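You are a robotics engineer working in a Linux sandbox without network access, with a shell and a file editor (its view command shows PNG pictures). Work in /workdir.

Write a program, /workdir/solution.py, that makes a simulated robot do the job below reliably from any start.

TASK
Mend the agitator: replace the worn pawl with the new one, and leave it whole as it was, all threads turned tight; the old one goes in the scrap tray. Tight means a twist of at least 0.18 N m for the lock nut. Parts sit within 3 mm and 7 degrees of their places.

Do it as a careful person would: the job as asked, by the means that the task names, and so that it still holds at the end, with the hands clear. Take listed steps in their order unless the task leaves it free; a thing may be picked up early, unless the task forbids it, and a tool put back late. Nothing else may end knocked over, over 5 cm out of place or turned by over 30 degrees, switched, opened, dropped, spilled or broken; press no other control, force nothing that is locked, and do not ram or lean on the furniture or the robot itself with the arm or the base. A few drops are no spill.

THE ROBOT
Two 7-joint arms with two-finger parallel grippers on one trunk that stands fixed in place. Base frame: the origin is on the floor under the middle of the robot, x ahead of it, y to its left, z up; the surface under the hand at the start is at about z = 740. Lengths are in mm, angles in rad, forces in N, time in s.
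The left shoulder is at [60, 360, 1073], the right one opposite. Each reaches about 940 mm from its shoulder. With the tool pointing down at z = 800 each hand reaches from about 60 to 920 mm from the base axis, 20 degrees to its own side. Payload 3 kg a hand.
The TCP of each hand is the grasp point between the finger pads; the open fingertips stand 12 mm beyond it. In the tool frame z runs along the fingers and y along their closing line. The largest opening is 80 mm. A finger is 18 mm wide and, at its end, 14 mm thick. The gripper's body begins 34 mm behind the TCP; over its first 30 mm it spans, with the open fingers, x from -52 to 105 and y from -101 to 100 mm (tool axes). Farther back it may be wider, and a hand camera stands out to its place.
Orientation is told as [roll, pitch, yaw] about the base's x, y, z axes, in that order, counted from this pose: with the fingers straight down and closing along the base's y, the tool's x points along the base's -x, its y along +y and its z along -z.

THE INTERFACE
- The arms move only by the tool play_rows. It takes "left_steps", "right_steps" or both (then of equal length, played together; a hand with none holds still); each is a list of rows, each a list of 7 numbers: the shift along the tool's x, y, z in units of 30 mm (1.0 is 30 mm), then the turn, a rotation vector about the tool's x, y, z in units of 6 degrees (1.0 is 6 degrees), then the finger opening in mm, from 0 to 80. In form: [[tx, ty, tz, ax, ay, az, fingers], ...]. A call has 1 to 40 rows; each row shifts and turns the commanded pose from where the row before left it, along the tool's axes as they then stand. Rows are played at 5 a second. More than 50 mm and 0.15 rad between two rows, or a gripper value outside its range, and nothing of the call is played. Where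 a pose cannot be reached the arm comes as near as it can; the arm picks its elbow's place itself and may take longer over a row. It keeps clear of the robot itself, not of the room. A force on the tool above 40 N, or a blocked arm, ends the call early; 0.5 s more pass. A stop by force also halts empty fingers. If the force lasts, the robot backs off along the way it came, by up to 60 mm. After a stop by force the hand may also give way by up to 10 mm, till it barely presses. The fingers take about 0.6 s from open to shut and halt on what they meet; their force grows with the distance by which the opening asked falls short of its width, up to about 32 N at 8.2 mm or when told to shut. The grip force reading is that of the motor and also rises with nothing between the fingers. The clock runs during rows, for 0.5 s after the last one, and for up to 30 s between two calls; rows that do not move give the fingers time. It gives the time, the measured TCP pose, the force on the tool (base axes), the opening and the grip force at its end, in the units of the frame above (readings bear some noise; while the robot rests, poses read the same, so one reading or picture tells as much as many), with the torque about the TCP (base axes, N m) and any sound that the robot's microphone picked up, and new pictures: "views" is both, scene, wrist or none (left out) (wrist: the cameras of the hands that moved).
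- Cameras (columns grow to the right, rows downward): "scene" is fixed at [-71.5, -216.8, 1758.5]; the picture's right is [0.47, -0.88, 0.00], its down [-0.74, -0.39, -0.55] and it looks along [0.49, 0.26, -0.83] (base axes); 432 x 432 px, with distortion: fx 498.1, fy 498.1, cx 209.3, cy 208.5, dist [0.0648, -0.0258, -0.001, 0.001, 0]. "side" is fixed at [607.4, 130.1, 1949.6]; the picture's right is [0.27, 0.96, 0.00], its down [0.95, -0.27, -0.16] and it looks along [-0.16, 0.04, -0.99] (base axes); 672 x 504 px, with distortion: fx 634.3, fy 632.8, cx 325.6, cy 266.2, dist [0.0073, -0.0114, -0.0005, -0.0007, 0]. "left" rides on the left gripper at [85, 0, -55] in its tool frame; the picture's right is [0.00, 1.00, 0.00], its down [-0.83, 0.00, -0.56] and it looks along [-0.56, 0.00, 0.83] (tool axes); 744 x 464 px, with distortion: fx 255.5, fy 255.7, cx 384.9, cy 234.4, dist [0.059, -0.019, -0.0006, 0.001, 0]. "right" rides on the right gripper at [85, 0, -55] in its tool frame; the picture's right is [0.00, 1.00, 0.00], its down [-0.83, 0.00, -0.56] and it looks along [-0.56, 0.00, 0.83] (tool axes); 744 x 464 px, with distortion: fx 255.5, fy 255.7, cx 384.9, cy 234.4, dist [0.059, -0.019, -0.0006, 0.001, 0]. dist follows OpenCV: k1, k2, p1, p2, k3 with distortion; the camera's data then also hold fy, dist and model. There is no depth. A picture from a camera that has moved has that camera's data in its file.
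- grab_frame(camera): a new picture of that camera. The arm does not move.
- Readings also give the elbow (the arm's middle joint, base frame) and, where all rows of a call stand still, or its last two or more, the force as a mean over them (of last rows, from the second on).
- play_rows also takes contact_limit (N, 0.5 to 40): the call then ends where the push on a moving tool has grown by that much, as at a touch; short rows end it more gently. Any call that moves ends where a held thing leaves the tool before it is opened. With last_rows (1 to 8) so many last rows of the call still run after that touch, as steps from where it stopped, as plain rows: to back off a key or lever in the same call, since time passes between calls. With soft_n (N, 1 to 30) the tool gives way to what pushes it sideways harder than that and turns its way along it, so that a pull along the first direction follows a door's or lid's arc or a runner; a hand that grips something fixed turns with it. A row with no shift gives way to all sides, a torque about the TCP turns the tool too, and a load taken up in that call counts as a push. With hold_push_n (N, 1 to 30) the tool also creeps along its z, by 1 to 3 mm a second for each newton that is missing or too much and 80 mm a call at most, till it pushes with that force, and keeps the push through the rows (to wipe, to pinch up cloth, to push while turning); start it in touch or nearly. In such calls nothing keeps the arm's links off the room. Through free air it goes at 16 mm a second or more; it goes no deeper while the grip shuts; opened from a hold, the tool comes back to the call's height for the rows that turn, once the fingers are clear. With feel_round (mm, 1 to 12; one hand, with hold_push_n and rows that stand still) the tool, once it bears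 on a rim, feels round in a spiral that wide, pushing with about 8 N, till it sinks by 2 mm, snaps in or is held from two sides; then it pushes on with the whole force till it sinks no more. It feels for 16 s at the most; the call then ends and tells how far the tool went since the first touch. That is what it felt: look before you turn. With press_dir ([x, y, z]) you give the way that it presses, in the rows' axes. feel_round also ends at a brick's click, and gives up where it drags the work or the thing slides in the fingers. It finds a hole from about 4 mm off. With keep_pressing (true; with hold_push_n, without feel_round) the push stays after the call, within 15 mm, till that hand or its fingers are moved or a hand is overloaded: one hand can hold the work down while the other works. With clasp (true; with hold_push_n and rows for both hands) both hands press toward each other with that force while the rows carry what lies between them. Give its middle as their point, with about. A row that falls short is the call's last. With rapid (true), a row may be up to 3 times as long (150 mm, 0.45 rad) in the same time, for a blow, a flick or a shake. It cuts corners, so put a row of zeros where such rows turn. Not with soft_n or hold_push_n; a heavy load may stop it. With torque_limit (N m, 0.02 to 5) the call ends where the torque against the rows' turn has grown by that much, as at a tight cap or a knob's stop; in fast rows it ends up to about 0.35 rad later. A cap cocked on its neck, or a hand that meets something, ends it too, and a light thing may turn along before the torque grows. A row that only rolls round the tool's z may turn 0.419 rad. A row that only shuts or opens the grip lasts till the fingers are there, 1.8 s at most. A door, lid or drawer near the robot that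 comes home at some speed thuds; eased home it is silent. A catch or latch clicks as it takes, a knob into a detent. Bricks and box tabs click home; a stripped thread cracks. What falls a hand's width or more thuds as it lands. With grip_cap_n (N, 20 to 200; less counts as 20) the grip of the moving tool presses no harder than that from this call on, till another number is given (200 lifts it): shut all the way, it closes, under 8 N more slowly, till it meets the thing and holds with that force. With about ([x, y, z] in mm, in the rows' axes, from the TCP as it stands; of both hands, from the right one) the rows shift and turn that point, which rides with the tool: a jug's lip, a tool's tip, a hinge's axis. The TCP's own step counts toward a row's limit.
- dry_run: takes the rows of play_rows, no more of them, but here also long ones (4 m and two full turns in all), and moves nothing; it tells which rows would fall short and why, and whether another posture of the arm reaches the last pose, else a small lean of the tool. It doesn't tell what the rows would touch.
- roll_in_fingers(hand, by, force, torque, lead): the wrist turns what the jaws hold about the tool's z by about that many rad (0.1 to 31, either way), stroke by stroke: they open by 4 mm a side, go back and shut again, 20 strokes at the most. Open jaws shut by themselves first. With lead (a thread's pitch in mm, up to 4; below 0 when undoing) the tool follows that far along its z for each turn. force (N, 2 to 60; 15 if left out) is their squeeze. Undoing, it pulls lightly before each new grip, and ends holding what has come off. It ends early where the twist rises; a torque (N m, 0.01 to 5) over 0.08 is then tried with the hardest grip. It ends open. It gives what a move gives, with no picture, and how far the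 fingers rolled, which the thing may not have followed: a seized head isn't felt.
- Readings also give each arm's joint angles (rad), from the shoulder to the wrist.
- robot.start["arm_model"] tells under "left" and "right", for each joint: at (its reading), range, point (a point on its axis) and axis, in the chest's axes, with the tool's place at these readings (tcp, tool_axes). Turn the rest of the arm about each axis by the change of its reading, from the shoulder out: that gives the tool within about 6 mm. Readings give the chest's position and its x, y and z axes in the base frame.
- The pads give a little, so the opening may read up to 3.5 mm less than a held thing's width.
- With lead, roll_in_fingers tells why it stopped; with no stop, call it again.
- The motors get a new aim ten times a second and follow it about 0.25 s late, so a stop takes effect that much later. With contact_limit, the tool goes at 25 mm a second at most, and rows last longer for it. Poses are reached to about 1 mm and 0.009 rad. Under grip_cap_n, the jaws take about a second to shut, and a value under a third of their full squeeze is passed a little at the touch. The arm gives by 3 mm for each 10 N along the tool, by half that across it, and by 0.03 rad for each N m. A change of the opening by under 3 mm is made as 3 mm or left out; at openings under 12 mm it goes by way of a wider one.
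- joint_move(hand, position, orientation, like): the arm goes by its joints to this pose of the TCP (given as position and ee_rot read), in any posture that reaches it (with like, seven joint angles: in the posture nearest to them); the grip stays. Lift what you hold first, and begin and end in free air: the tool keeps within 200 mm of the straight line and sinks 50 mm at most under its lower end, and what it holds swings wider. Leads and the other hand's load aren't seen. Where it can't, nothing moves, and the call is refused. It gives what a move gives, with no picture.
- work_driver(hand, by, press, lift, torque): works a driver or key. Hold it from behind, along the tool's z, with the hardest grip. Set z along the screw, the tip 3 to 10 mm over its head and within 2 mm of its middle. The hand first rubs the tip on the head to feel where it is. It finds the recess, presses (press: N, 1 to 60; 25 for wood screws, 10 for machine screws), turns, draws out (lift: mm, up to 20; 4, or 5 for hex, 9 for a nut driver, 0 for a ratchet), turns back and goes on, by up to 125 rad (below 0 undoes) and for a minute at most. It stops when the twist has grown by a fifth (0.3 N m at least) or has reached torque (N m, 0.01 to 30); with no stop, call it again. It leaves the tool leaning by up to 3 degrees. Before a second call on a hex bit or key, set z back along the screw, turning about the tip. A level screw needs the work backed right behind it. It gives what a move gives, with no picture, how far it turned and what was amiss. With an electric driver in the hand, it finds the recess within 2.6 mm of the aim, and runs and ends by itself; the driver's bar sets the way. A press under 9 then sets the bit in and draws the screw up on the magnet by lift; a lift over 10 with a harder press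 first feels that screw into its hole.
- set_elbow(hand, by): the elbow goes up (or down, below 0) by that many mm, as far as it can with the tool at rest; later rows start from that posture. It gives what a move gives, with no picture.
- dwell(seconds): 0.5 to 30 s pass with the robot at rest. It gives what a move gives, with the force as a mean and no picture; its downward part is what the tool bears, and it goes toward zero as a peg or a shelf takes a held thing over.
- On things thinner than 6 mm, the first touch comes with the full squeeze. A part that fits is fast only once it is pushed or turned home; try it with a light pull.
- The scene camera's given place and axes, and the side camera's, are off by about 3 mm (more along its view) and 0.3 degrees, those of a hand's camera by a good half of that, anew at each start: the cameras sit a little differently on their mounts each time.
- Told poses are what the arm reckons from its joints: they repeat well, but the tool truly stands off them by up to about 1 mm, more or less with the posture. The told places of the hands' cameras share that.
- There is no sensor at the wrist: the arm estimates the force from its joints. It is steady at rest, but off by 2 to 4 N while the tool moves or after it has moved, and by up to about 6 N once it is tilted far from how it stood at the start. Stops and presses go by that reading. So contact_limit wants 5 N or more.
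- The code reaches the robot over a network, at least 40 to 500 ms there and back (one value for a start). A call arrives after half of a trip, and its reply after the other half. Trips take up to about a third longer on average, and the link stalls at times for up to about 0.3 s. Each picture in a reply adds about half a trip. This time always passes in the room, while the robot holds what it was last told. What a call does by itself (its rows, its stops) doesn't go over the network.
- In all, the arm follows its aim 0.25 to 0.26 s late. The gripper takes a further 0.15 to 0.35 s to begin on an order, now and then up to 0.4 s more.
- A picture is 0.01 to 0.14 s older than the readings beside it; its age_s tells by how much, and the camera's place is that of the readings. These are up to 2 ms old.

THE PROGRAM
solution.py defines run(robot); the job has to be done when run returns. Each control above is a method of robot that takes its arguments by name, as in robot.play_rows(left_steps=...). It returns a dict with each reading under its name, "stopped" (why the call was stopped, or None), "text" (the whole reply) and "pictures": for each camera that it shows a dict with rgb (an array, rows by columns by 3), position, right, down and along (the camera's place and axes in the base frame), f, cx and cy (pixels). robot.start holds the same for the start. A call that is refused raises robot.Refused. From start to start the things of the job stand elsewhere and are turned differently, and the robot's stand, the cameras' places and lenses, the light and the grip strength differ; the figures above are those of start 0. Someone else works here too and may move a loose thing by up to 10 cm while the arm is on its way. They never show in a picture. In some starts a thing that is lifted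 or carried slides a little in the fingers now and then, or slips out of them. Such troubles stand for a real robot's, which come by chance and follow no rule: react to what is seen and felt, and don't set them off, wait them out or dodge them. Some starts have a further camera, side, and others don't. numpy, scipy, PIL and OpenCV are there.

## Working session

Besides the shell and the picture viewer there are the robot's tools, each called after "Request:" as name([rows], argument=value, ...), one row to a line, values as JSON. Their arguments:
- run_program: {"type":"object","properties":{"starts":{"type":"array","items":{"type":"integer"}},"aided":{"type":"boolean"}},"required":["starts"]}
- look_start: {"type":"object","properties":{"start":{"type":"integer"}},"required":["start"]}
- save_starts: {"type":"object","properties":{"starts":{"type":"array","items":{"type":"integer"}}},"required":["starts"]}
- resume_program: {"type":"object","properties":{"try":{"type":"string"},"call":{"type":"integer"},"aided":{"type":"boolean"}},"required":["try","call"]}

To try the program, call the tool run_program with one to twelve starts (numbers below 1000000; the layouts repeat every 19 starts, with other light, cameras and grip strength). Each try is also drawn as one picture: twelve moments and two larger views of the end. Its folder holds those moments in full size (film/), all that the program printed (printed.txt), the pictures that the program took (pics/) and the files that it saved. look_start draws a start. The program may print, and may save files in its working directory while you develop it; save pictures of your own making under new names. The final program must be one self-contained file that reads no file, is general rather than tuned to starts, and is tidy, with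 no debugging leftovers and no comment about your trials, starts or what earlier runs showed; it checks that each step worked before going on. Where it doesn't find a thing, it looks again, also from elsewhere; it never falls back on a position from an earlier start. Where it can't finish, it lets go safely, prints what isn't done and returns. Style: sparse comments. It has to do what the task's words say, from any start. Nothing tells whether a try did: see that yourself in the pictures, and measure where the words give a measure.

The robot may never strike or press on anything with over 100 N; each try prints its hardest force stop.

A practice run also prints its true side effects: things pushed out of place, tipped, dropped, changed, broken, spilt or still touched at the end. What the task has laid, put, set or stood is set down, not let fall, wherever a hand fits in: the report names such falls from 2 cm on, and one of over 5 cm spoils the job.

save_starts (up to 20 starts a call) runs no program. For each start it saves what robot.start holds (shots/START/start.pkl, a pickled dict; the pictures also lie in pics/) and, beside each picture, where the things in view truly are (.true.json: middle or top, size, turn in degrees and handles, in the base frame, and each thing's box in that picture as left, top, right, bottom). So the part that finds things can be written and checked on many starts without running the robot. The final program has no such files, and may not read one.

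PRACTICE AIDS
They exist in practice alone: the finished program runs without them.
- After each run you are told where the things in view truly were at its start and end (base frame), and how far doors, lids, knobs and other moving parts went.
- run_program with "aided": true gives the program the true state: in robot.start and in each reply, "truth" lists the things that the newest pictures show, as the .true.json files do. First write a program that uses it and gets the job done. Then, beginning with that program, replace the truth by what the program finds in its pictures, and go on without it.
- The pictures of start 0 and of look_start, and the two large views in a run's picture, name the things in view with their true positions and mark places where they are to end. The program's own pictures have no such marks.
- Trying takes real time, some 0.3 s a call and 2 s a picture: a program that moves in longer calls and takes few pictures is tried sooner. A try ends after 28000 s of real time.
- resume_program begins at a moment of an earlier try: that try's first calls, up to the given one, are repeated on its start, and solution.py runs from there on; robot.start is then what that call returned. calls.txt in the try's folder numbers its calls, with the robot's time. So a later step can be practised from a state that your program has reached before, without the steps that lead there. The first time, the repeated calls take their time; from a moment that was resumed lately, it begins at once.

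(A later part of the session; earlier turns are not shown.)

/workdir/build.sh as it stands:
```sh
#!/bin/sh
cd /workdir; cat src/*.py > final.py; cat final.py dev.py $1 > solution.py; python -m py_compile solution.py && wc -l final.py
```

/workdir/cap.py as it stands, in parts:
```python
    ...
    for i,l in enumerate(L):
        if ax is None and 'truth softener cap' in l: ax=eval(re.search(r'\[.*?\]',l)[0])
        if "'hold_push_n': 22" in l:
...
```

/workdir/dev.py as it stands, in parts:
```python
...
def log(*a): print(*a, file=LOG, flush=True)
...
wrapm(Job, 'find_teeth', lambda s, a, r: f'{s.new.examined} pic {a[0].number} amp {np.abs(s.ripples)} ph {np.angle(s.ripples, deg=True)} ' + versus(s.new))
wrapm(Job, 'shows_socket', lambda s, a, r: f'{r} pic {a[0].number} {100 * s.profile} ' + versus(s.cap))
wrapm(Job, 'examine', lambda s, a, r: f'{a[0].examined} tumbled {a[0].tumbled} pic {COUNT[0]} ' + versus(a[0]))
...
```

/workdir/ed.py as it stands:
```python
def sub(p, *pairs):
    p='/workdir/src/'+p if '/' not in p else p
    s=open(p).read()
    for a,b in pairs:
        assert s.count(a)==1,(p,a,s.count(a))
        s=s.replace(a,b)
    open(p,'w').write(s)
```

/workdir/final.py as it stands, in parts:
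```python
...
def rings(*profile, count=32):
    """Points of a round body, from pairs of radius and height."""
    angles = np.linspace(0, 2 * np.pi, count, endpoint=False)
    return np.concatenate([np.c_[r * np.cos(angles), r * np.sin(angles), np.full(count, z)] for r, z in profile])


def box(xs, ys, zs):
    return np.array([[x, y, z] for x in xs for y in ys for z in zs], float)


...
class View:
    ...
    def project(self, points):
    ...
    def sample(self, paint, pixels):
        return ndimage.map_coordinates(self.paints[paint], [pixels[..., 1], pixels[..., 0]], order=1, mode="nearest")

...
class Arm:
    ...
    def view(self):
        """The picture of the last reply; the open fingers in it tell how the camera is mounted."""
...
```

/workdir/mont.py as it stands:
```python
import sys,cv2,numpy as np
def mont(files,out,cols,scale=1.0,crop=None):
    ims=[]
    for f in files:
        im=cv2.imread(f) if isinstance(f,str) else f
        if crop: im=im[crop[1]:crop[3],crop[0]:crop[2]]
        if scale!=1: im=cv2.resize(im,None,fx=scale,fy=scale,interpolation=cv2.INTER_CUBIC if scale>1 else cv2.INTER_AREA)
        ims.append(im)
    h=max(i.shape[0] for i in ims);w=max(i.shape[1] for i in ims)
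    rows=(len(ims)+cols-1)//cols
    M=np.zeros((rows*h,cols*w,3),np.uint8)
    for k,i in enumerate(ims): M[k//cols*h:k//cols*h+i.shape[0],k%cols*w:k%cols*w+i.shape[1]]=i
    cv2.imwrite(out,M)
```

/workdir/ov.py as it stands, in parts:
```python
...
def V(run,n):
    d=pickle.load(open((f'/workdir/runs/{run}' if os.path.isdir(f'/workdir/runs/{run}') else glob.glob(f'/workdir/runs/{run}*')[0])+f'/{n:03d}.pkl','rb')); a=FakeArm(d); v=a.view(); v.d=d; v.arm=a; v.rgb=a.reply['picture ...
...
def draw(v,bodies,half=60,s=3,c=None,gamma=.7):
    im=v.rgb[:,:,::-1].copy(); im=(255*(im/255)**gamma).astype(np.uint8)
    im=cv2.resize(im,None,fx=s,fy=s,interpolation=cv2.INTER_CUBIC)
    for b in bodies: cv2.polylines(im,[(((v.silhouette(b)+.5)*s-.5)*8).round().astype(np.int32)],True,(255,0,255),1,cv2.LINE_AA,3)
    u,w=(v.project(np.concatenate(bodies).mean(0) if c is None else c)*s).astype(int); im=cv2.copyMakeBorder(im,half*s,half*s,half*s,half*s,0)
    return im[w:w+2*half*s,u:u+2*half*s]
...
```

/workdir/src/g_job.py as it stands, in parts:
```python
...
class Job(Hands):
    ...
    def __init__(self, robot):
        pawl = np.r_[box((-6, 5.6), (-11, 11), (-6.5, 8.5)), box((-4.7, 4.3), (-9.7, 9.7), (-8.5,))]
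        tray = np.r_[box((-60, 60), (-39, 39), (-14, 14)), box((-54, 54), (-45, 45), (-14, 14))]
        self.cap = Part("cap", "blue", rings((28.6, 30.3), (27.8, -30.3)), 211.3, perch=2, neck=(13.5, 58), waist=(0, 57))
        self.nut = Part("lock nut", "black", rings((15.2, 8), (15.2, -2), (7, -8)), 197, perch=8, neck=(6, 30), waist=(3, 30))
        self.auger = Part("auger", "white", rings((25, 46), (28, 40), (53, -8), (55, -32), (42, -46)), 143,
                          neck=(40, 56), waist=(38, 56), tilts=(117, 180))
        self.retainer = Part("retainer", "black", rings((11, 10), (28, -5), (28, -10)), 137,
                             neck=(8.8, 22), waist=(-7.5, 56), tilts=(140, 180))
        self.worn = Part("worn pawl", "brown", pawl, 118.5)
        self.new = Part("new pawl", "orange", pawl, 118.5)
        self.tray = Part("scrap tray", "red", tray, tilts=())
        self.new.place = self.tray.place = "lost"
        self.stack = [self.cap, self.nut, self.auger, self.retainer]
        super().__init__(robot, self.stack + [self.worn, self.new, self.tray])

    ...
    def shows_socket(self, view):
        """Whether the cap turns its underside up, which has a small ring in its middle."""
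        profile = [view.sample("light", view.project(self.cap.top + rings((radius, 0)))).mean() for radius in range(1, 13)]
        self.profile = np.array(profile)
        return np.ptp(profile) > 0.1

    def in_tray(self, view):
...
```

```bash
cd /workdir && grep -H '^\* shows_socket' runs/022_*/log.txt | sed 's/runs\/022_start//; s/\/log.txt:\* shows_socket//; s/cap table.*ttilt/ttilt/; s/  */ /g' | awk '{k=$1" "$(NF-1); if (c[k]++<2) print}' | cut -c1-150
```

```text
25 True pic 80 [-43.6 -42.4 -42.4 -42.4 -42.7 -43.5 -45.1 -47. -48.7 -50.6 -51.8 -53.8] ttilt 0 (0.0cpu)
25 True pic 99 [ -97. -90.8 -104.7 -108. -106.8 -103.8 -99.2 -94.5 -96.1 -96.3 -96.5 -97.3] ttilt 180 (0.0cpu)
25 False pic 111 [-50.9 -50.3 -50. -50.5 -51. -51.2 -51.9 -53.2 -54.2 -55.1 -56.2 -58.2] ttilt 0 (0.0cpu)
25 True pic 118 [-73.2 -69.9 -75.8 -76.7 -79.4 -81.7 -82.6 -79.6 -84.9 -89.8 -90.3 -91.2] ttilt 180 (0.0cpu)
25 True pic 178 [-70.2 -66.6 -73.4 -77.1 -78.7 -80.5 -79.6 -80.7 -83.7 -89. -89.5 -90.9] ttilt 172 (0.0cpu)
25 True pic 202 [-80.6 -80.5 -81.3 -84.2 -84. -85.3 -84.5 -85.6 -88.4 -91.2 -92. -93.5] ttilt 173 (0.0cpu)
27 True pic 32 [-111.2 -111.6 -113.7 -113.1 -114.7 -115.5 -111.8 -107. -115. -124.9 -128.8 -130.8] ttilt 180 (0.0cpu)
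27 True pic 44 [-103.8 -100.7 -104. -105.5 -107. -105.6 -105. -104.5 -111.4 -120. -122. -124.5] ttilt 180 (0.0cpu)
27 True pic 56 [-63.8 -64.8 -65.9 -67.5 -68.9 -69.7 -70.8 -72.2 -73.8 -75.8 -77.4 -80.3] ttilt 0 (0.0cpu)
27 True pic 80 [-61.4 -63.7 -65.1 -66.4 -67.5 -68.8 -69.6 -71.4 -72.9 -75. -76.8 -79.7] ttilt 0 (0.0cpu)
28 True pic 49 [-75.3 -77. -72.6 -73.8 -74.8 -74.8 -76.6 -72.3 -70. -76.5 -82.2 -89.2] ttilt 165 (0.0cpu)
28 True pic 61 [-31.9 -32. -32.9 -34.4 -35.5 -36.4 -37.4 -38.5 -39.9 -41.4 -42.9 -44.4] ttilt 0 (0.0cpu)
28 True pic 73 [-72.1 -71. -74.7 -76.2 -75.3 -75.9 -74.9 -70. -68.6 -74.7 -78.3 -85.5] ttilt 173 (0.0cpu)
28 True pic 85 [-30.6 -32. -33.3 -34.8 -36. -37.1 -38.3 -39.4 -40.5 -41.4 -42.8 -44.6] ttilt 0 (0.0cpu)
28 True pic 98 [-66.3 -65.2 -71.7 -71.9 -72.3 -72.9 -72.4 -67.7 -67.6 -72.8 -75.8 -82.4] ttilt 180 (0.0cpu)
28 True pic 122 [-67.8 -69.3 -70.2 -72.2 -72.9 -72.5 -72.4 -67.7 -68.1 -73.3 -76.6 -83. ] ttilt 173 (0.0cpu)
29 True pic 83 [-88.1 -86.7 -86.2 -85.8 -86. -86.4 -87.5 -88.8 -90.5 -92. -94.1 -96.4] ttilt 0 (0.0cpu)
29 True pic 95 [ -89.8 -83.9 -86. -86. -89.5 -89.7 -87.5 -90.1 -98.3 -101.4 -101.5 -102.9] ttilt 164 (0.0cpu)
29 True pic 107 [-50.8 -50.2 -49.5 -49.7 -49.6 -49.9 -50.6 -51.7 -53.4 -55.3 -57.8 -61.6] ttilt 0 (0.0cpu)
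29 True pic 119 [ -89.1 -83.4 -88.2 -88.8 -91.1 -91.3 -91.3 -92. -99.1 -103.2 -103.5 -104.7] ttilt 165 (0.0cpu)
29 True pic 150 [ -89.3 -80.4 -81.1 -84.9 -87.1 -88.4 -88.1 -87.8 -95.5 -99.1 -99.1 -100.1] ttilt 165 (0.0cpu)
30 True pic 78 [-97.4 -86.4 -89.3 -93.8 -95.7 -95. -89.1 -87.3 -91. -91.9 -92.8 -94.2] ttilt 180 (0.0cpu)
30 True pic 90 [-34.7 -34. -34.6 -34.3 -35. -35.4 -35.6 -36.6 -38.3 -39.9 -42.3 -45.2] ttilt 0 (0.0cpu)
30 True pic 103 [-84. -71.5 -74.9 -77.3 -79.1 -79.6 -75.2 -75. -81.9 -85.1 -84.9 -85.5] ttilt 180 (0.0cpu)
30 True pic 115 [-36.5 -35.6 -34.9 -35.6 -36.1 -36.2 -36.8 -37.5 -38.8 -40.4 -42.6 -45.3] ttilt 0 (0.0cpu)
31 True pic 37 [-69.6 -65.4 -65.3 -64.6 -64.7 -64.9 -63.6 -60.5 -60. -60.6 -59.6 -61.5] ttilt 0 (0.0cpu)
31 True pic 57 [-42.8 -43.1 -43.8 -44.3 -45. -45.7 -46.6 -48.1 -49.2 -50.3 -51.7 -53.1] ttilt 0 (0.0cpu)
31 True pic 81 [-75.2 -75.9 -78.9 -77.8 -79.3 -79.1 -76.5 -72. -75.7 -79.1 -80.5 -83.6] ttilt 180 (0.0cpu)
31 True pic 105 [-63.5 -63.1 -68.8 -71.1 -72.6 -72.8 -73.1 -70. -75.1 -79.8 -81.2 -83.3] ttilt 180 (0.0cpu)
32 True pic 28 [-42.6 -42.1 -44.7 -47.3 -49.6 -52. -54. -55.6 -57.7 -59.9 -61.5 -64. ] ttilt 0 (0.0cpu)
32 True pic 40 [-117.6 -111.3 -113.7 -112.6 -114.4 -112.2 -109.2 -100.7 -110.3 -116.4 -116.1 -116.3] ttilt 180 (0.0cpu)
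32 True pic 52 [-43.2 -44.9 -47.3 -50.6 -52.2 -54.5 -56.4 -58. -60. -61.9 -64.6 -68. ] ttilt 0 (0.0cpu)
32 True pic 66 [-75.5 -71. -78.4 -82. -82.5 -81.9 -75.2 -70.4 -74.3 -77.6 -77.8 -81.2] ttilt 180 (0.0cpu)
33 True pic 66 [-71.5 -71.8 -70.7 -70.8 -71.7 -72.7 -74.1 -76.1 -78.1 -79.6 -81.9 -84.7] ttilt 0 (0.0cpu)
33 True pic 78 [-72.3 -63.7 -72.2 -75.5 -75.9 -75.9 -73.7 -68.9 -73.4 -73.5 -75.3 -78.2] ttilt 173 (0.0cpu)
33 False pic 90 [-30.5 -30.9 -31.6 -31.4 -31.8 -32.8 -33.7 -34.9 -36. -37.3 -38.4 -39.9] ttilt 0 (0.0cpu)
34 True pic 102 [ -95.3 -88.1 -88. -93.9 -97.3 -97.3 -89.7 -93.5 -105.7 -109.4 -111.2 -110.8] ttilt 180 (0.0cpu)
34 True pic 114 [-48.4 -47.5 -47. -48. -47.8 -48.7 -49.7 -50.6 -52. -53.4 -55.3 -59.8] ttilt 0 (0.0cpu)
34 True pic 126 [ -95.2 -91.9 -94. -99. -102.3 -102.5 -94.9 -100.2 -114.3 -117.1 -117.3 -117.2] ttilt 173 (0.0cpu)
34 True pic 138 [-50.7 -50.5 -51.3 -52.2 -52.9 -53. -54.1 -55.5 -57. -58.5 -60.8 -64.7] ttilt 0 (0.0cpu)
34 True pic 150 [ -97.7 -90.9 -94.8 -99.4 -102.7 -104.1 -97.6 -101.7 -115.4 -119.5 -119.1 -119.9] ttilt 173 (0.0cpu)
35 True pic 41 [-85.5 -74. -69.2 -74.1 -82.5 -83.6 -78.6 -77. -82. -83.3 -83.1 -84.5] ttilt 180 (0.0cpu)
35 True pic 53 [-37.6 -36.6 -36.8 -36.7 -36.5 -36.9 -38.2 -39.8 -41.3 -43. -44.8 -47.1] ttilt 0 (0.0cpu)
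35 True pic 65 [-82.9 -73.3 -70.4 -77. -83.6 -84.3 -76.9 -78.9 -84.9 -84.3 -84.2 -85.7] ttilt 180 (0.0cpu)
35 True pic 77 [-36.7 -36.1 -36.1 -36.1 -35.7 -36.8 -37.7 -39.2 -41.1 -42.6 -44.4 -46.7] ttilt 0 (0.0cpu)
35 True pic 89 [-77.1 -70.7 -67.6 -73.9 -78.7 -79. -80.4 -80. -81.8 -83.6 -83.6 -84.2] ttilt 173 (0.0cpu)
```

```bash
cd /workdir && cat > capsheet.py <<'E'
from ov import *
cs=[('25',80),('25',99),('25',118),('25',178),('27',32),('27',56),('28',49),('28',61),('29',83),('29',95),('30',78),('30',90),('31',37),('31',81),('32',28),('32',40),('34',102),('34',114),('35',41),('35',53),('33',66)]
ims=[]
for s,n in cs:
    v=V('022_start'+s,n); t=v.d['truth']['softener cap']
    im=draw(v,[np.array(t[0])+np.zeros((3,3))],half=110,s=1,c=np.array(t[0])+[0,0,15],gamma=.6)
    im=np.ascontiguousarray(im); cv2.putText(im,f'{s}@{n} t{t[2]}',(4,16),0,.5,(0,255,255),1); ims.append(im)
mont(ims,'v/a.png',7,1)
E
python capsheet.py
```

```text
(no output)
```

View /workdir/v/a.png

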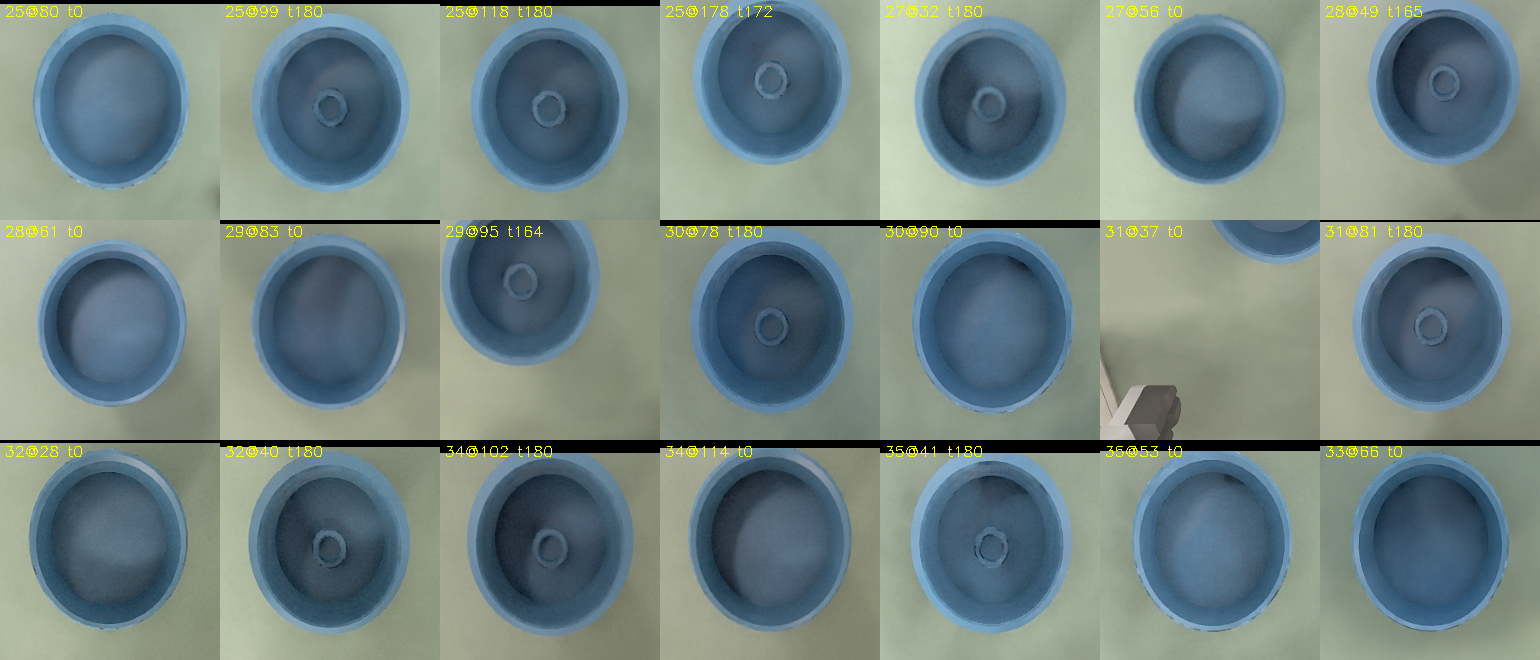

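```bash
cd /workdir && cat > capflip.py <<'E'
from ov import *
import re
res={0:[],180:[]}
for f in sorted(glob.glob('runs/022_*/log.txt')):
    run=f.split('/')[1]
    for l in open(f):
        m=re.match(r'\* shows_socket \w+ pic (\d+) .*cap table \[(.*?)\].*ttilt (\d+)',l)
        if not m: continue
        v=V(run,int(m[1])); c=np.array(m[2].split(),float); top=c+[0,0,30.3]
        out=[]
        for z,r,d in ((-10,5,1.6),(-10,5.5,1.6),(-15,6,1.8),(-20,6,2),(-20,6.5,2),(-20,7,2),(-25,7,2)):
            steps=np.linspace(-6,6,13)
            pts=(top+box(steps,steps,(z,)))[:,None]+rings((r-d,0),(r,0),(r+d,0))
            a,b,cc=v.sample('light',v.project(pts)).reshape(-1,3,32).transpose(1,0,2)
            out.append(np.median(2*b-a-cc,axis=1).max())
        res[0 if int(m[3])<90 else 180].append(out+[int(run[-2:]),int(m[1])])
for k in res:
    a=np.array(res[k]); print(k,len(a)); print(np.percentile(a[:,:-2],[0,5,50,95,100],axis=0).round(3))
E
python capflip.py; grep -n 'pic 3[5-8]\b\|truth softener' runs/022_start31/log.txt | sed -n 1,30p | cut -c1-160
```

```text
0 43
[[0.02 0.02 0.02 0.03 0.02 0.02 0.02]
 [0.02 0.02 0.02 0.03 0.03 0.02 0.03]
 [0.03 0.03 0.03 0.04 0.04 0.03 0.03]
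 [0.05 0.05 0.06 0.05 0.06 0.06 0.06]
 [0.46 0.49 0.45 0.45 0.35 0.12 0.21]]
180 36
[[0.41 0.54 0.52 0.53 0.45 0.08 0.29]
 [0.44 0.57 0.56 0.59 0.48 0.1  0.32]
 [0.6  0.74 0.69 0.76 0.62 0.26 0.48]
 [0.9  1.02 0.99 1.04 0.9  0.46 0.74]
 [1.   1.14 1.04 1.16 0.95 0.54 0.79]]
3:      truth softener cap [560.0, 110.0, 952.0] -90.0 0
179:      truth softener cap [539.0, 330.0, 811.0] -90.0 0
188:      truth softener cap [540.0, 330.0, 770.0] -90.0 0
234:    pic 35 
242:    pic 36 
245:    pic 37 
248:    pic 38 
252:* shows_socket True pic 37 [-69.6 -65.4 -65.3 -64.6 -64.7 -64.9 -63.6 -60.5 -60.  -60.6 -59.6 -61.5] cap table [486.7 259.6 770.8] yaw 0 tilt 0 ERR [-53.3 -
253:* examine True tumbled True pic 38 cap table [486.7 259.6 770.8] yaw 0 tilt 180 ERR [-53.3 -70.4   0.8] 90 ttilt 0 (0.5cpu)
277:      truth softener cap [477.0, 332.0, 813.0] -128.0 97
290:      truth softener cap [477.0, 332.0, 769.0] -120.0 90
337:      truth softener cap [540.0, 360.0, 807.0] -120.0 90
347:      truth softener cap [539.0, 358.0, 769.0] -120.0 90
380:      truth softener cap [538.0, 360.0, 814.0] -74.0 7
393:      truth softener cap [541.0, 358.0, 770.0] -76.0 0
425:      truth softener cap [540.0, 360.0, 812.0] -114.0 83
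438:      truth softener cap [533.0, 347.0, 769.0] -121.0 90
474:      truth softener cap [540.0, 358.0, 813.0] -76.0 7
487:      truth softener cap [541.0, 358.0, 770.0] -74.0 0
524:      truth softener cap [571.0, 360.0, 813.0] -58.0 83
538:      truth softener cap [573.0, 361.0, 769.0] -60.0 90
565:      truth softener cap [571.0, 360.0, 815.0] -77.0 165
578:      truth softener cap [569.0, 352.0, 770.0] -67.0 180
613:      truth softener cap [601.0, 482.0, 812.0] -46.0 97
626:      truth softener cap [606.0, 480.0, 769.0] -31.0 90
657:      truth softener cap [601.0, 481.0, 816.0] 47.0 15
670:      truth softener cap [601.0, 483.0, 770.0] 47.0 0
704:      truth softener cap [601.0, 481.0, 811.0] -29.0 83
717:      truth softener cap [588.0, 489.0, 769.0] -31.0 90
745:      truth softener cap [571.0, 481.0, 815.0] -80.0 165
```

```bash
cd /workdir && cat > e1.py <<'E'
from ed import sub
sub('g_job.py',('''        profile = [view.sample("light", view.project(self.cap.top + rings((radius, 0)))).mean() for radius in range(1, 13)]
        self.profile = np.array(profile)
        return np.ptp(profile) > 0.1
''','''        steps = np.linspace(-6, 6, 13)
        middles = self.cap.top + box(steps, steps, (-20,))[:, None]
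        inside, ring, outside = (view.sample("light", view.project(middles + rings((radius, 0)))) for radius in (4, 6, 8))
        return np.median(2 * ring - inside - outside, axis=1).max() > 0.2
'''))
E
python e1.py; sed -i 's/ {100 \* s.profile} / /' dev.py; ./build.sh
grep -H '^\* examine.*lock nut' runs/022_*/log.txt | sed 's/runs\/022_start//; s/\/log.txt:\* examine//; s/lock nut//; s/  */ /g; s/ *(.*cpu)//' | cut -c1-150
```

```text
1538 final.py
24 True tumbled True pic 85 table [510.4 439. 754. ] yaw 124 tilt 90 ERR [ 0.4 -1. -0. ] -91 ttilt 90
24 True tumbled False pic 91 table [512.5 455.6 746.7] yaw 161 tilt 0 ERR [-0.5 -0.4 -1.3] -91 ttilt 0
24 True tumbled True pic 98 table [495.6 541.6 748. ] yaw 161 tilt 180 ERR [-17.4 85.6 -0. ] -91 ttilt 0
24 True tumbled True pic 104 table [495.6 541.7 748.1] yaw 161 tilt 180 ERR [-17.4 85.7 0.1] -91 ttilt 0
24 False tumbled True pic 121 lost [686.2 312.4 755.2] yaw 90 tilt 90 ERR [ 173.2 -143.6 7.2] -162 ttilt 0
24 False tumbled True pic 131 lost [846.5 313.3 755.2] yaw 10 tilt 90 ERR [ 333.5 -142.7 7.2] 118 ttilt 0
24 False tumbled True pic 137 lost [510.3 313.4 755.2] yaw 90 tilt 90 ERR [ -2.7 -142.6 7.2] -162 ttilt 0
27 False tumbled True pic 143 lost [783.5 337.5 748. ] yaw 0 tilt 0 ERR [-0.5 -0.5 -1. ] 109 ttilt 9
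27 False tumbled True pic 144 lost [784.8 336.4 748. ] yaw 0 tilt 180 ERR [ 0.8 -1.6 -1. ] 109 ttilt 9
27 False tumbled True pic 149 lost [657.2 313.5 755.2] yaw 340 tilt 90 ERR [-126.8 -24.5 6.2] 89 ttilt 9
27 False tumbled True pic 156 lost [1067.9 772.2 755.2] yaw 300 tilt 90 ERR [283.9 434.2 6.2] 49 ttilt 9
28 True tumbled True pic 148 table [477.4 305.9 747.3] yaw 48 tilt 180 ERR [-212.6 -54.1 -0.7] 137 ttilt 0
28 True tumbled True pic 154 table [417.7 297.2 753.8] yaw 109 tilt 90 ERR [ 0.7 0.2 -0.2] 90 ttilt 90
28 True tumbled False pic 160 table [421.3 330.1 746.8] yaw 169 tilt 0 ERR [ 0.3 0.1 -1.2] 53 ttilt 0
28 True tumbled True pic 167 table [476.2 350.5 747.8] yaw 169 tilt 180 ERR [ 0.2 -0.5 -0.2] -135 ttilt 180
28 True tumbled True pic 173 table [453.2 358.2 753.5] yaw 81 tilt 90 ERR [ 0.2 0.2 -0.5] -88 ttilt 90
28 True tumbled False pic 179 table [421.2 385.1 746.7] yaw 110 tilt 0 ERR [ 0.2 0.1 -1.3] -86 ttilt 0
29 True tumbled True pic 176 table [817.9 260.5 748.6] yaw -155 tilt 180 ERR [-0.1 -0.5 0.6] 79 ttilt 180
29 True tumbled True pic 182 table [630.8 299.1 754.1] yaw 204 tilt 90 ERR [-0.2 0.1 0.1] -90 ttilt 90
29 True tumbled True pic 188 table [748.8 327.8 754.5] yaw 235 tilt 90 ERR [-0.2 -0.2 0.5] -89 ttilt 90
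29 True tumbled False pic 194 table [631.6 300.7 747.2] yaw -154 tilt 0 ERR [-0.4 -0.3 -0.8] -162 ttilt 0
29 False tumbled True pic 198 lost [939.7 120.4 755.2] yaw 110 tilt 90 ERR [ 307.7 -180.6 7.2] 102 ttilt 0
29 False tumbled True pic 200 lost [939. 121.2 755.2] yaw 110 tilt 90 ERR [ 307. -179.8 7.2] 102 ttilt 0
30 True tumbled True pic 183 table [626.1 405.5 749. ] yaw 56 tilt 180 ERR [ 16.1 195.5 -188. ] 146 ttilt 0
30 True tumbled True pic 189 table [598.2 480.7 755. ] yaw 56 tilt 90 ERR [ -11.8 270.7 -182. ] 146 ttilt 0
30 True tumbled False pic 195 table [597.4 477.9 747.3] yaw 58 tilt 0 ERR [ -12.6 267.9 -189.7] 148 ttilt 0
30 False tumbled True pic 199 lost [713.6 623.7 755.2] yaw 350 tilt 90 ERR [ 103.6 413.7 -181.8] 80 ttilt 0
30 False tumbled True pic 200 lost [713.4 623.3 755.2] yaw 350 tilt 90 ERR [ 103.4 413.3 -181.8] 80 ttilt 0
31 True tumbled True pic 137 table [503.1 276. 747.6] yaw 151 tilt 180 ERR [-36.9 -53. -0.4] -118 ttilt 0
31 True tumbled True pic 144 table [655.3 331.9 753.4] yaw 33 tilt 90 ERR [ 0.3 0.9 -0.6] 90 ttilt 90
31 True tumbled False pic 150 table [658.1 358.5 747.2] yaw 36 tilt 0 ERR [ 0.1 0.5 -0.8] 127 ttilt 0
31 True tumbled True pic 157 table [460.5 250. 747.9] yaw 36 tilt 180 ERR [ 0.5 0. -0.1] -9 ttilt 180
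31 True tumbled True pic 163 table [423.9 327.8 754.7] yaw 93 tilt 90 ERR [-0.1 -0.2 0.7] 89 ttilt 90
31 True tumbled False pic 169 table [452.6 329.4 746.9] yaw 151 tilt 0 ERR [-0.4 0.4 -1.1] 53 ttilt 0
32 True tumbled False pic 128 table [704.1 404.8 747. ] yaw -4 tilt 0 ERR [ 0.1 -0.2 -1. ] 78 ttilt 0
32 False tumbled True pic 139 lost [870.6 441.6 755.2] yaw 80 tilt 90 ERR [-1.4 -0.4 1.2] 97 ttilt 90
32 False tumbled True pic 143 lost [870.2 440.6 755.2] yaw 80 tilt 90 ERR [-1.8 -1.4 1.2] 97 ttilt 90
32 False tumbled True pic 151 lost [344. 682.5 755.2] yaw 150 tilt 90 ERR [-528. 240.5 1.2] 167 ttilt 90
32 False tumbled True pic 154 lost [266.2 850.3 755.2] yaw 10 tilt 90 ERR [-605.8 408.3 1.2] 27 ttilt 90
32 False tumbled True pic 169 lost [150.9 602.6 755.2] yaw 220 tilt 90 ERR [-721.1 160.6 1.2] -123 ttilt 90
32 False tumbled True pic 170 lost [ 72.3 986.6 755.2] yaw 300 tilt 90 ERR [-799.7 544.6 1.2] -43 ttilt 90
33 True tumbled False pic 112 table [497.6 269.9 747.5] yaw 135 tilt 0 ERR [-0.4 -0.1 -0.5] -136 ttilt 0
33 True tumbled True pic 119 table [681.8 579.6 753.4] yaw 122 tilt 90 ERR [-0.2 -0.4 -0.6] -90 ttilt 90
33 True tumbled False pic 125 table [630.2 594.6 746.8] yaw 93 tilt 0 ERR [-0.8 -0.4 -1.2] -18 ttilt 0
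34 True tumbled False pic 206 table [601.1 418.8 747.1] yaw -27 tilt 0 ERR [ 0.1 -0.2 -0.9] 120 ttilt 0
34 True tumbled False pic 213 table [478.4 621.3 746.7] yaw -27 tilt 0 ERR [ 0.4 0.3 -1.3] 67 ttilt 0
35 True tumbled True pic 139 table [530.2 497.3 748.1] yaw 42 tilt 180 ERR [0.2 0.3 0.1] 11 ttilt 180
35 True tumbled True pic 147 table [530.5 497.3 748.4] yaw 42 tilt 180 ERR [0.5 0.3 0.4] 11 ttilt 180
35 True tumbled True pic 153 table [597.1 393.2 754.5] yaw 310 tilt 90 ERR [0.1 0.2 0.5] -93 ttilt 90
35 True tumbled False pic 159 table [598.3 397.3 747.5] yaw -79 tilt 0 ERR [ 0.3 0.3 -0.5] -163 ttilt 0
35 True tumbled False pic 166 table [544. 332.6 747.6] yaw -79 tilt 0 ERR [-0. 0.6 -0.4] -60 ttilt 0
```

```bash
cd /workdir && ls runs/022_start24 | grep -v pkl; ls runs/022_start24/film; for s in 24 29 30; do grep -n 'TOSS lock\|GAVEUP\|heard' runs/022_start$s/log.txt | sed 's/q\[.*\]//' | cut -c1-200 | tail -8; done; python tossum.py 022 | cut -c1-420
```

```text
calls.txt
film
film.png
log.txt
pics
printed.txt
solution.py
00_0s.png
01_35s.png
02_88s.png
03_125s.png
04_198s.png
05_279s.png
06_430s.png
07_589s.png
08_818s.png
09_959s.png
10_1171s.png
11_1261s.png
61:  #36 63s l play [563.  528.7 892. ] y-122 l70 w42.9 F[-1.  -0.9  0.1]   heard: thud
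292:  #189 286s l play [476.7 406.  894.6] y-103 l70 w42.9 F[-1.6  0.4  0.3]   heard: thud
516:  #339 510s l play [610.  209.2 984.1] y-0 l0 w57.3 F[-1.1 -1.4  0. ]   heard: pop
550:  #364 546s l play [596.8 432.4 900.7] y104 l70 w79.6 F[-1.9 -4.5 -0.3]   heard: thud
581:GAVEUP cap: the cap could not be gripped truth [138.1 360.8  29. ] ttilt 90 t=569
638:TOSS lock nut h=25 tip=70 t=817
730:TOSS lock nut h=25 tip=70 t=907
990:GAVEUP lock nut: the lock nut could not be found truth [-96.8 247.1   8. ] ttilt 0 t=1258
222:  #144 213s l play [716.2 324.6 922.7] y-122 l0 w43.0 F[-0.2  0.   0. ]   heard: thud
530:  #346 507s l play [759.8 110.1 984.7] y60 l-0 w56.7 F[ 0.7  0.5 -0.6]   heard: pop
569:  #376 548s l play [631.1 369.3 889.9] y-96 l-45 w78.8 F[2.5 1.6 2.2]   heard: thud
1292:GAVEUP cap: the cap could not be gripped truth [-42. 434.  71.] ttilt 84 t=1279
1355:TOSS lock nut h=60 tip=70 t=1533
1523:  #1031 1752s l play [838.8 334.9 931. ] y-70 l-45 w51.1 F[1.3 1.  1.2]   heard: thud
1525:TOSS lock nut h=160 tip=45 t=1755
1616:GAVEUP lock nut: the lock nut could not be found truth [-128.1  191.     8. ] ttilt 0 t=1866
475:GAVEUP new pawl: the new pawl could not be gripped truth [ 95.9 280.2   6. ] ttilt 90 t=425
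495:  #341 446s l play [610.  210.  984.8] y-0 l0 w57.4 F[-0.6 -2.  -0.5]   heard: pop | stops so far: 3, the hardest at 46 N
1284:GAVEUP cap: the cap could not be gripped truth [-10.1 392.2  73. ] ttilt 173 t=1158
1340:  #922 1400s l play [597.1 424.4 894.7] y125 l70 w50.5 F[-1.1 -1.3 -2.1]   heard: thud | stops so far: 3, the hardest at 46 N
1342:TOSS lock nut h=120 tip=70 t=1402
1462:  #1009 1520s l play [632.4 475.  893.7] y-67 l70 w50.9 F[ 0.2 -1.2 -1. ]   heard: thud | stops so far: 3, the hardest at 46 N
1464:TOSS lock nut h=120 tip=70 t=1522
1587:GAVEUP lock nut: the lock nut could not be found truth [ -0.2  -0.  197. ] ttilt 0 t=1672
022_start24  | new pawl: 90 > 90 > WRONG0/180@26 BAD TAKEN new pawl ttilt 180 yawerr -0 t=182  | new pawl: 90 > 0 OK  | new pawl: 90 > WRONG90/0@50 > 90 > 0 OK OK  | cap: 90 GAVEUP cap: the cap could not be gripped truth [138.1 360.8  29. ] ttilt 90 t=569 OK  | lock nut: 90 > 0 OK  | lock nut: WRONG180/0@98 WRONG180/0@104 notfound MISS@121(t0) FORCE MISS@131(t0) MISS@137(t0) notfound GAVEUP lock nut: the lock nut cou
022_start25 slip 90 > 0 OK  | new pawl: WRONG180/0@26 > 90 > 0 > OK  | new pawl: 90 FORCE U FORCE U FORCE U FORCE U > 0 OK  | new pawl: 0 > OK OK  | cap: 90 > WRONG180/0@81 > ?@85 90 slip 90 > 180 > 90 > 0 OK  | cap: 180 > 90 slip 90 > WRONG180/0@137 slip WRONG180/0@143 > 90 > 180 > 90 > WRONG180/0@167 > 90 > 180 > 90 > WRONG180/0@191 > 90 > 180 > 90 > WRONG180/0@215 > 90 > 180 > 90 > GAVEUP cap: the cap could not be
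022_start26 U > OK  | new pawl: U U U U U U U U GAVEUP new pawl: the left hand could not get to [ 649.  591. 1078.] truth [-31.  229.6   8. ] ttilt 0 t=127 Traceback (most recent call last): Traceback (most recent call last):
022_start27 > > OK  | new pawl: MISS@17(t180) MISS@18(t180) notfound FORCE GAVEUP new pawl: the new pawl could not be gripped truth [ 97.3 559.    9. ] ttilt 180 t=205 OK  | cap: 180 slip 90 > 180 > 90 > WRONG180/0@57 > 90 > 180 > 90 > WRONG180/0@81 > ?@85 90 > 180 > 90 > WRONG180/0@106 > 90 > 180 > 90 > ?@129 WRONG180/0@132 > GAVEUP cap: the cap could not be gripped truth [-38.6 360.9  72. ] ttilt 83 t=1042 slip MIS
022_start28  | new pawl: 90 > 0 OK  | new pawl: MISS@23(t180) MISS@24(t180) notfound FORCE GAVEUP new pawl: the new pawl could not be gripped truth [112.  272.7   9. ] ttilt 180 t=246 OK  | cap: 90 > 180 > 90 > WRONG180/0@62 > 90 > 180 > 90 > WRONG180/0@86 > ?@90 90 > 180 > 90 > WRONG180/0@111 > 90 > 180 > 90 > WRONG180/0@135 > GAVEUP cap: the cap could not be gripped truth [-39.9 289.1  74. ] ttilt 83 t=1013 OK  | l
022_start29 > OK  | new pawl: ?@17 90 > 0 > OK  | new pawl: 90 > 0 OK  | new pawl: 90 > 180 > 90 > 0 OK OK  | cap: 90 > WRONG180/0@84 > 90 > 180 > 90 > WRONG180/0@108 > 90 > 180 > 90 > WRONG180/0@132 > ?@136 90 U > 90 > 180 > 90 > WRONG180/0@163 > GAVEUP cap: the cap could not be gripped truth [-42. 434.  71.] ttilt 84 t=1279 OK  | lock nut: 180 > 90 > 90 > 0 OK  | lock nut: MISS@198(t0) MISS@200(t0) notfound notfoun
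022_start30  | new pawl: 90 > 90 FORCE > 90 FORCE > 90 > ?@40 0 OK  | new pawl: 90 > 0 OK  | new pawl: MISS@58(t90) MISS@59(t90) notfound FORCE GAVEUP new pawl: the new pawl could not be gripped truth [ 95.9 280.2   6. ] ttilt 90 t=425 OK  | cap: 180 > 90 > WRONG180/0@91 > ?@95 90 > 180 > 90 > WRONG180/0@116 > 90 > 180 > 90 > WRONG180/0@140 > 90 > 180 > 90 > WRONG180/0@164 > 90 > GAVEUP cap: the cap could not be grip
022_start31 > OK  | new pawl: notfound FORCE GAVEUP new pawl: the new pawl could not be gripped truth [-68.  100.4  14. ] ttilt 90 t=188 OK  | cap: WRONG180/0@38 > 90 > 90 > WRONG180/0@58 > 90 > WRONG180/0@70 > 90 > 180 > 90 > WRONG180/0@94 > 90 > 180 > 90 > WRONG180/0@118 > 90 > GAVEUP cap: the cap could not be gripped truth [ 10.8 369.7  76. ] ttilt 165 t=961 OK  | lock nut: WRONG180/0@137 > FORCE 90 > 0 OK  | lock
022_start32  | new pawl: notfound FORCE GAVEUP new pawl: the new pawl could not be gripped truth [-834.9   34.3 -734. ] ttilt 90 t=129 OK  | cap: WRONG180/0@29 > 90 > 180 > 90 > WRONG180/0@53 > 90 > ?@64 180 > 90 U > 90 > WRONG180/0@85 > 90 > 180 > 90 > WRONG180/0@109 > 90 > GAVEUP cap: the cap could not be gripped truth [-29.9 282.5  72. ] ttilt 173 t=852 OK  | lock nut: 0 > OK  | lock nut: FORCE MISS@139(t90) MISS@
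022_start33 > OK  | new pawl: 90 > 90 > 0 > OK  | new pawl: MISS@35(t90) MISS@36(t90) notfound FORCE GAVEUP new pawl: the new pawl could not be gripped truth [164.2 314.8  11. ] ttilt 90 t=384 OK  | cap: 90 > ?@60 MISS@63(t0) WRONG180/0@67 > 90 > 180 > 90 > 0 OK  | cap: 0 OK OK  | lock nut: 0 OK  | lock nut: 90 > 0 OK
022_start34 > OK FORCE U  | new pawl: 90 slip 90 > 180 > 90 > 0 OK FORCE U  | new pawl: 90 slip 180 > 90 > ?@66 0 > OK  | new pawl: 90 > 90 U > 0 OK OK  | cap: 180 > 90 > WRONG180/0@115 > 90 > 180 > 90 > WRONG180/0@139 > 90 > 180 > 90 > WRONG180/0@163 > 90 > 180 > 90 > WRONG180/0@187 > 90 > GAVEUP cap: the cap could not be gripped truth [ 25.7 449.6  72. ] ttilt 173 t=1499 OK  | lock nut: 0 OK  | lock nut: 0 OK
022_start35 > OK  | new pawl: MISS@15(t90) MISS@16(t90) notfound FORCE GAVEUP new pawl: the new pawl could not be gripped truth [-111.1   60.6   14. ] ttilt 90 t=230 OK  | cap: 90 > 180 > 90 > WRONG180/0@54 > 90 > 180 > 90 > WRONG180/0@78 > 90 > 180 > 90 > WRONG180/0@102 > 90 > 180 > 90 > WRONG180/0@126 > GAVEUP cap: the cap could not be gripped truth [-59.  347.5  72. ] ttilt 83 t=1096 OK  | lock nut: 180 FORCE 180 
```

```bash
cd /workdir && python - <<'E'
import cv2,glob
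from mont import mont
ims=[cv2.imread(sorted(glob.glob(f'runs/022_start{s}/film/*'))[-1]) for s in (24,29,30,32)]
print(ims[0].shape)
mont(ims,'v/a.png',2,1)
E
```

```text
(400, 640, 3)
```

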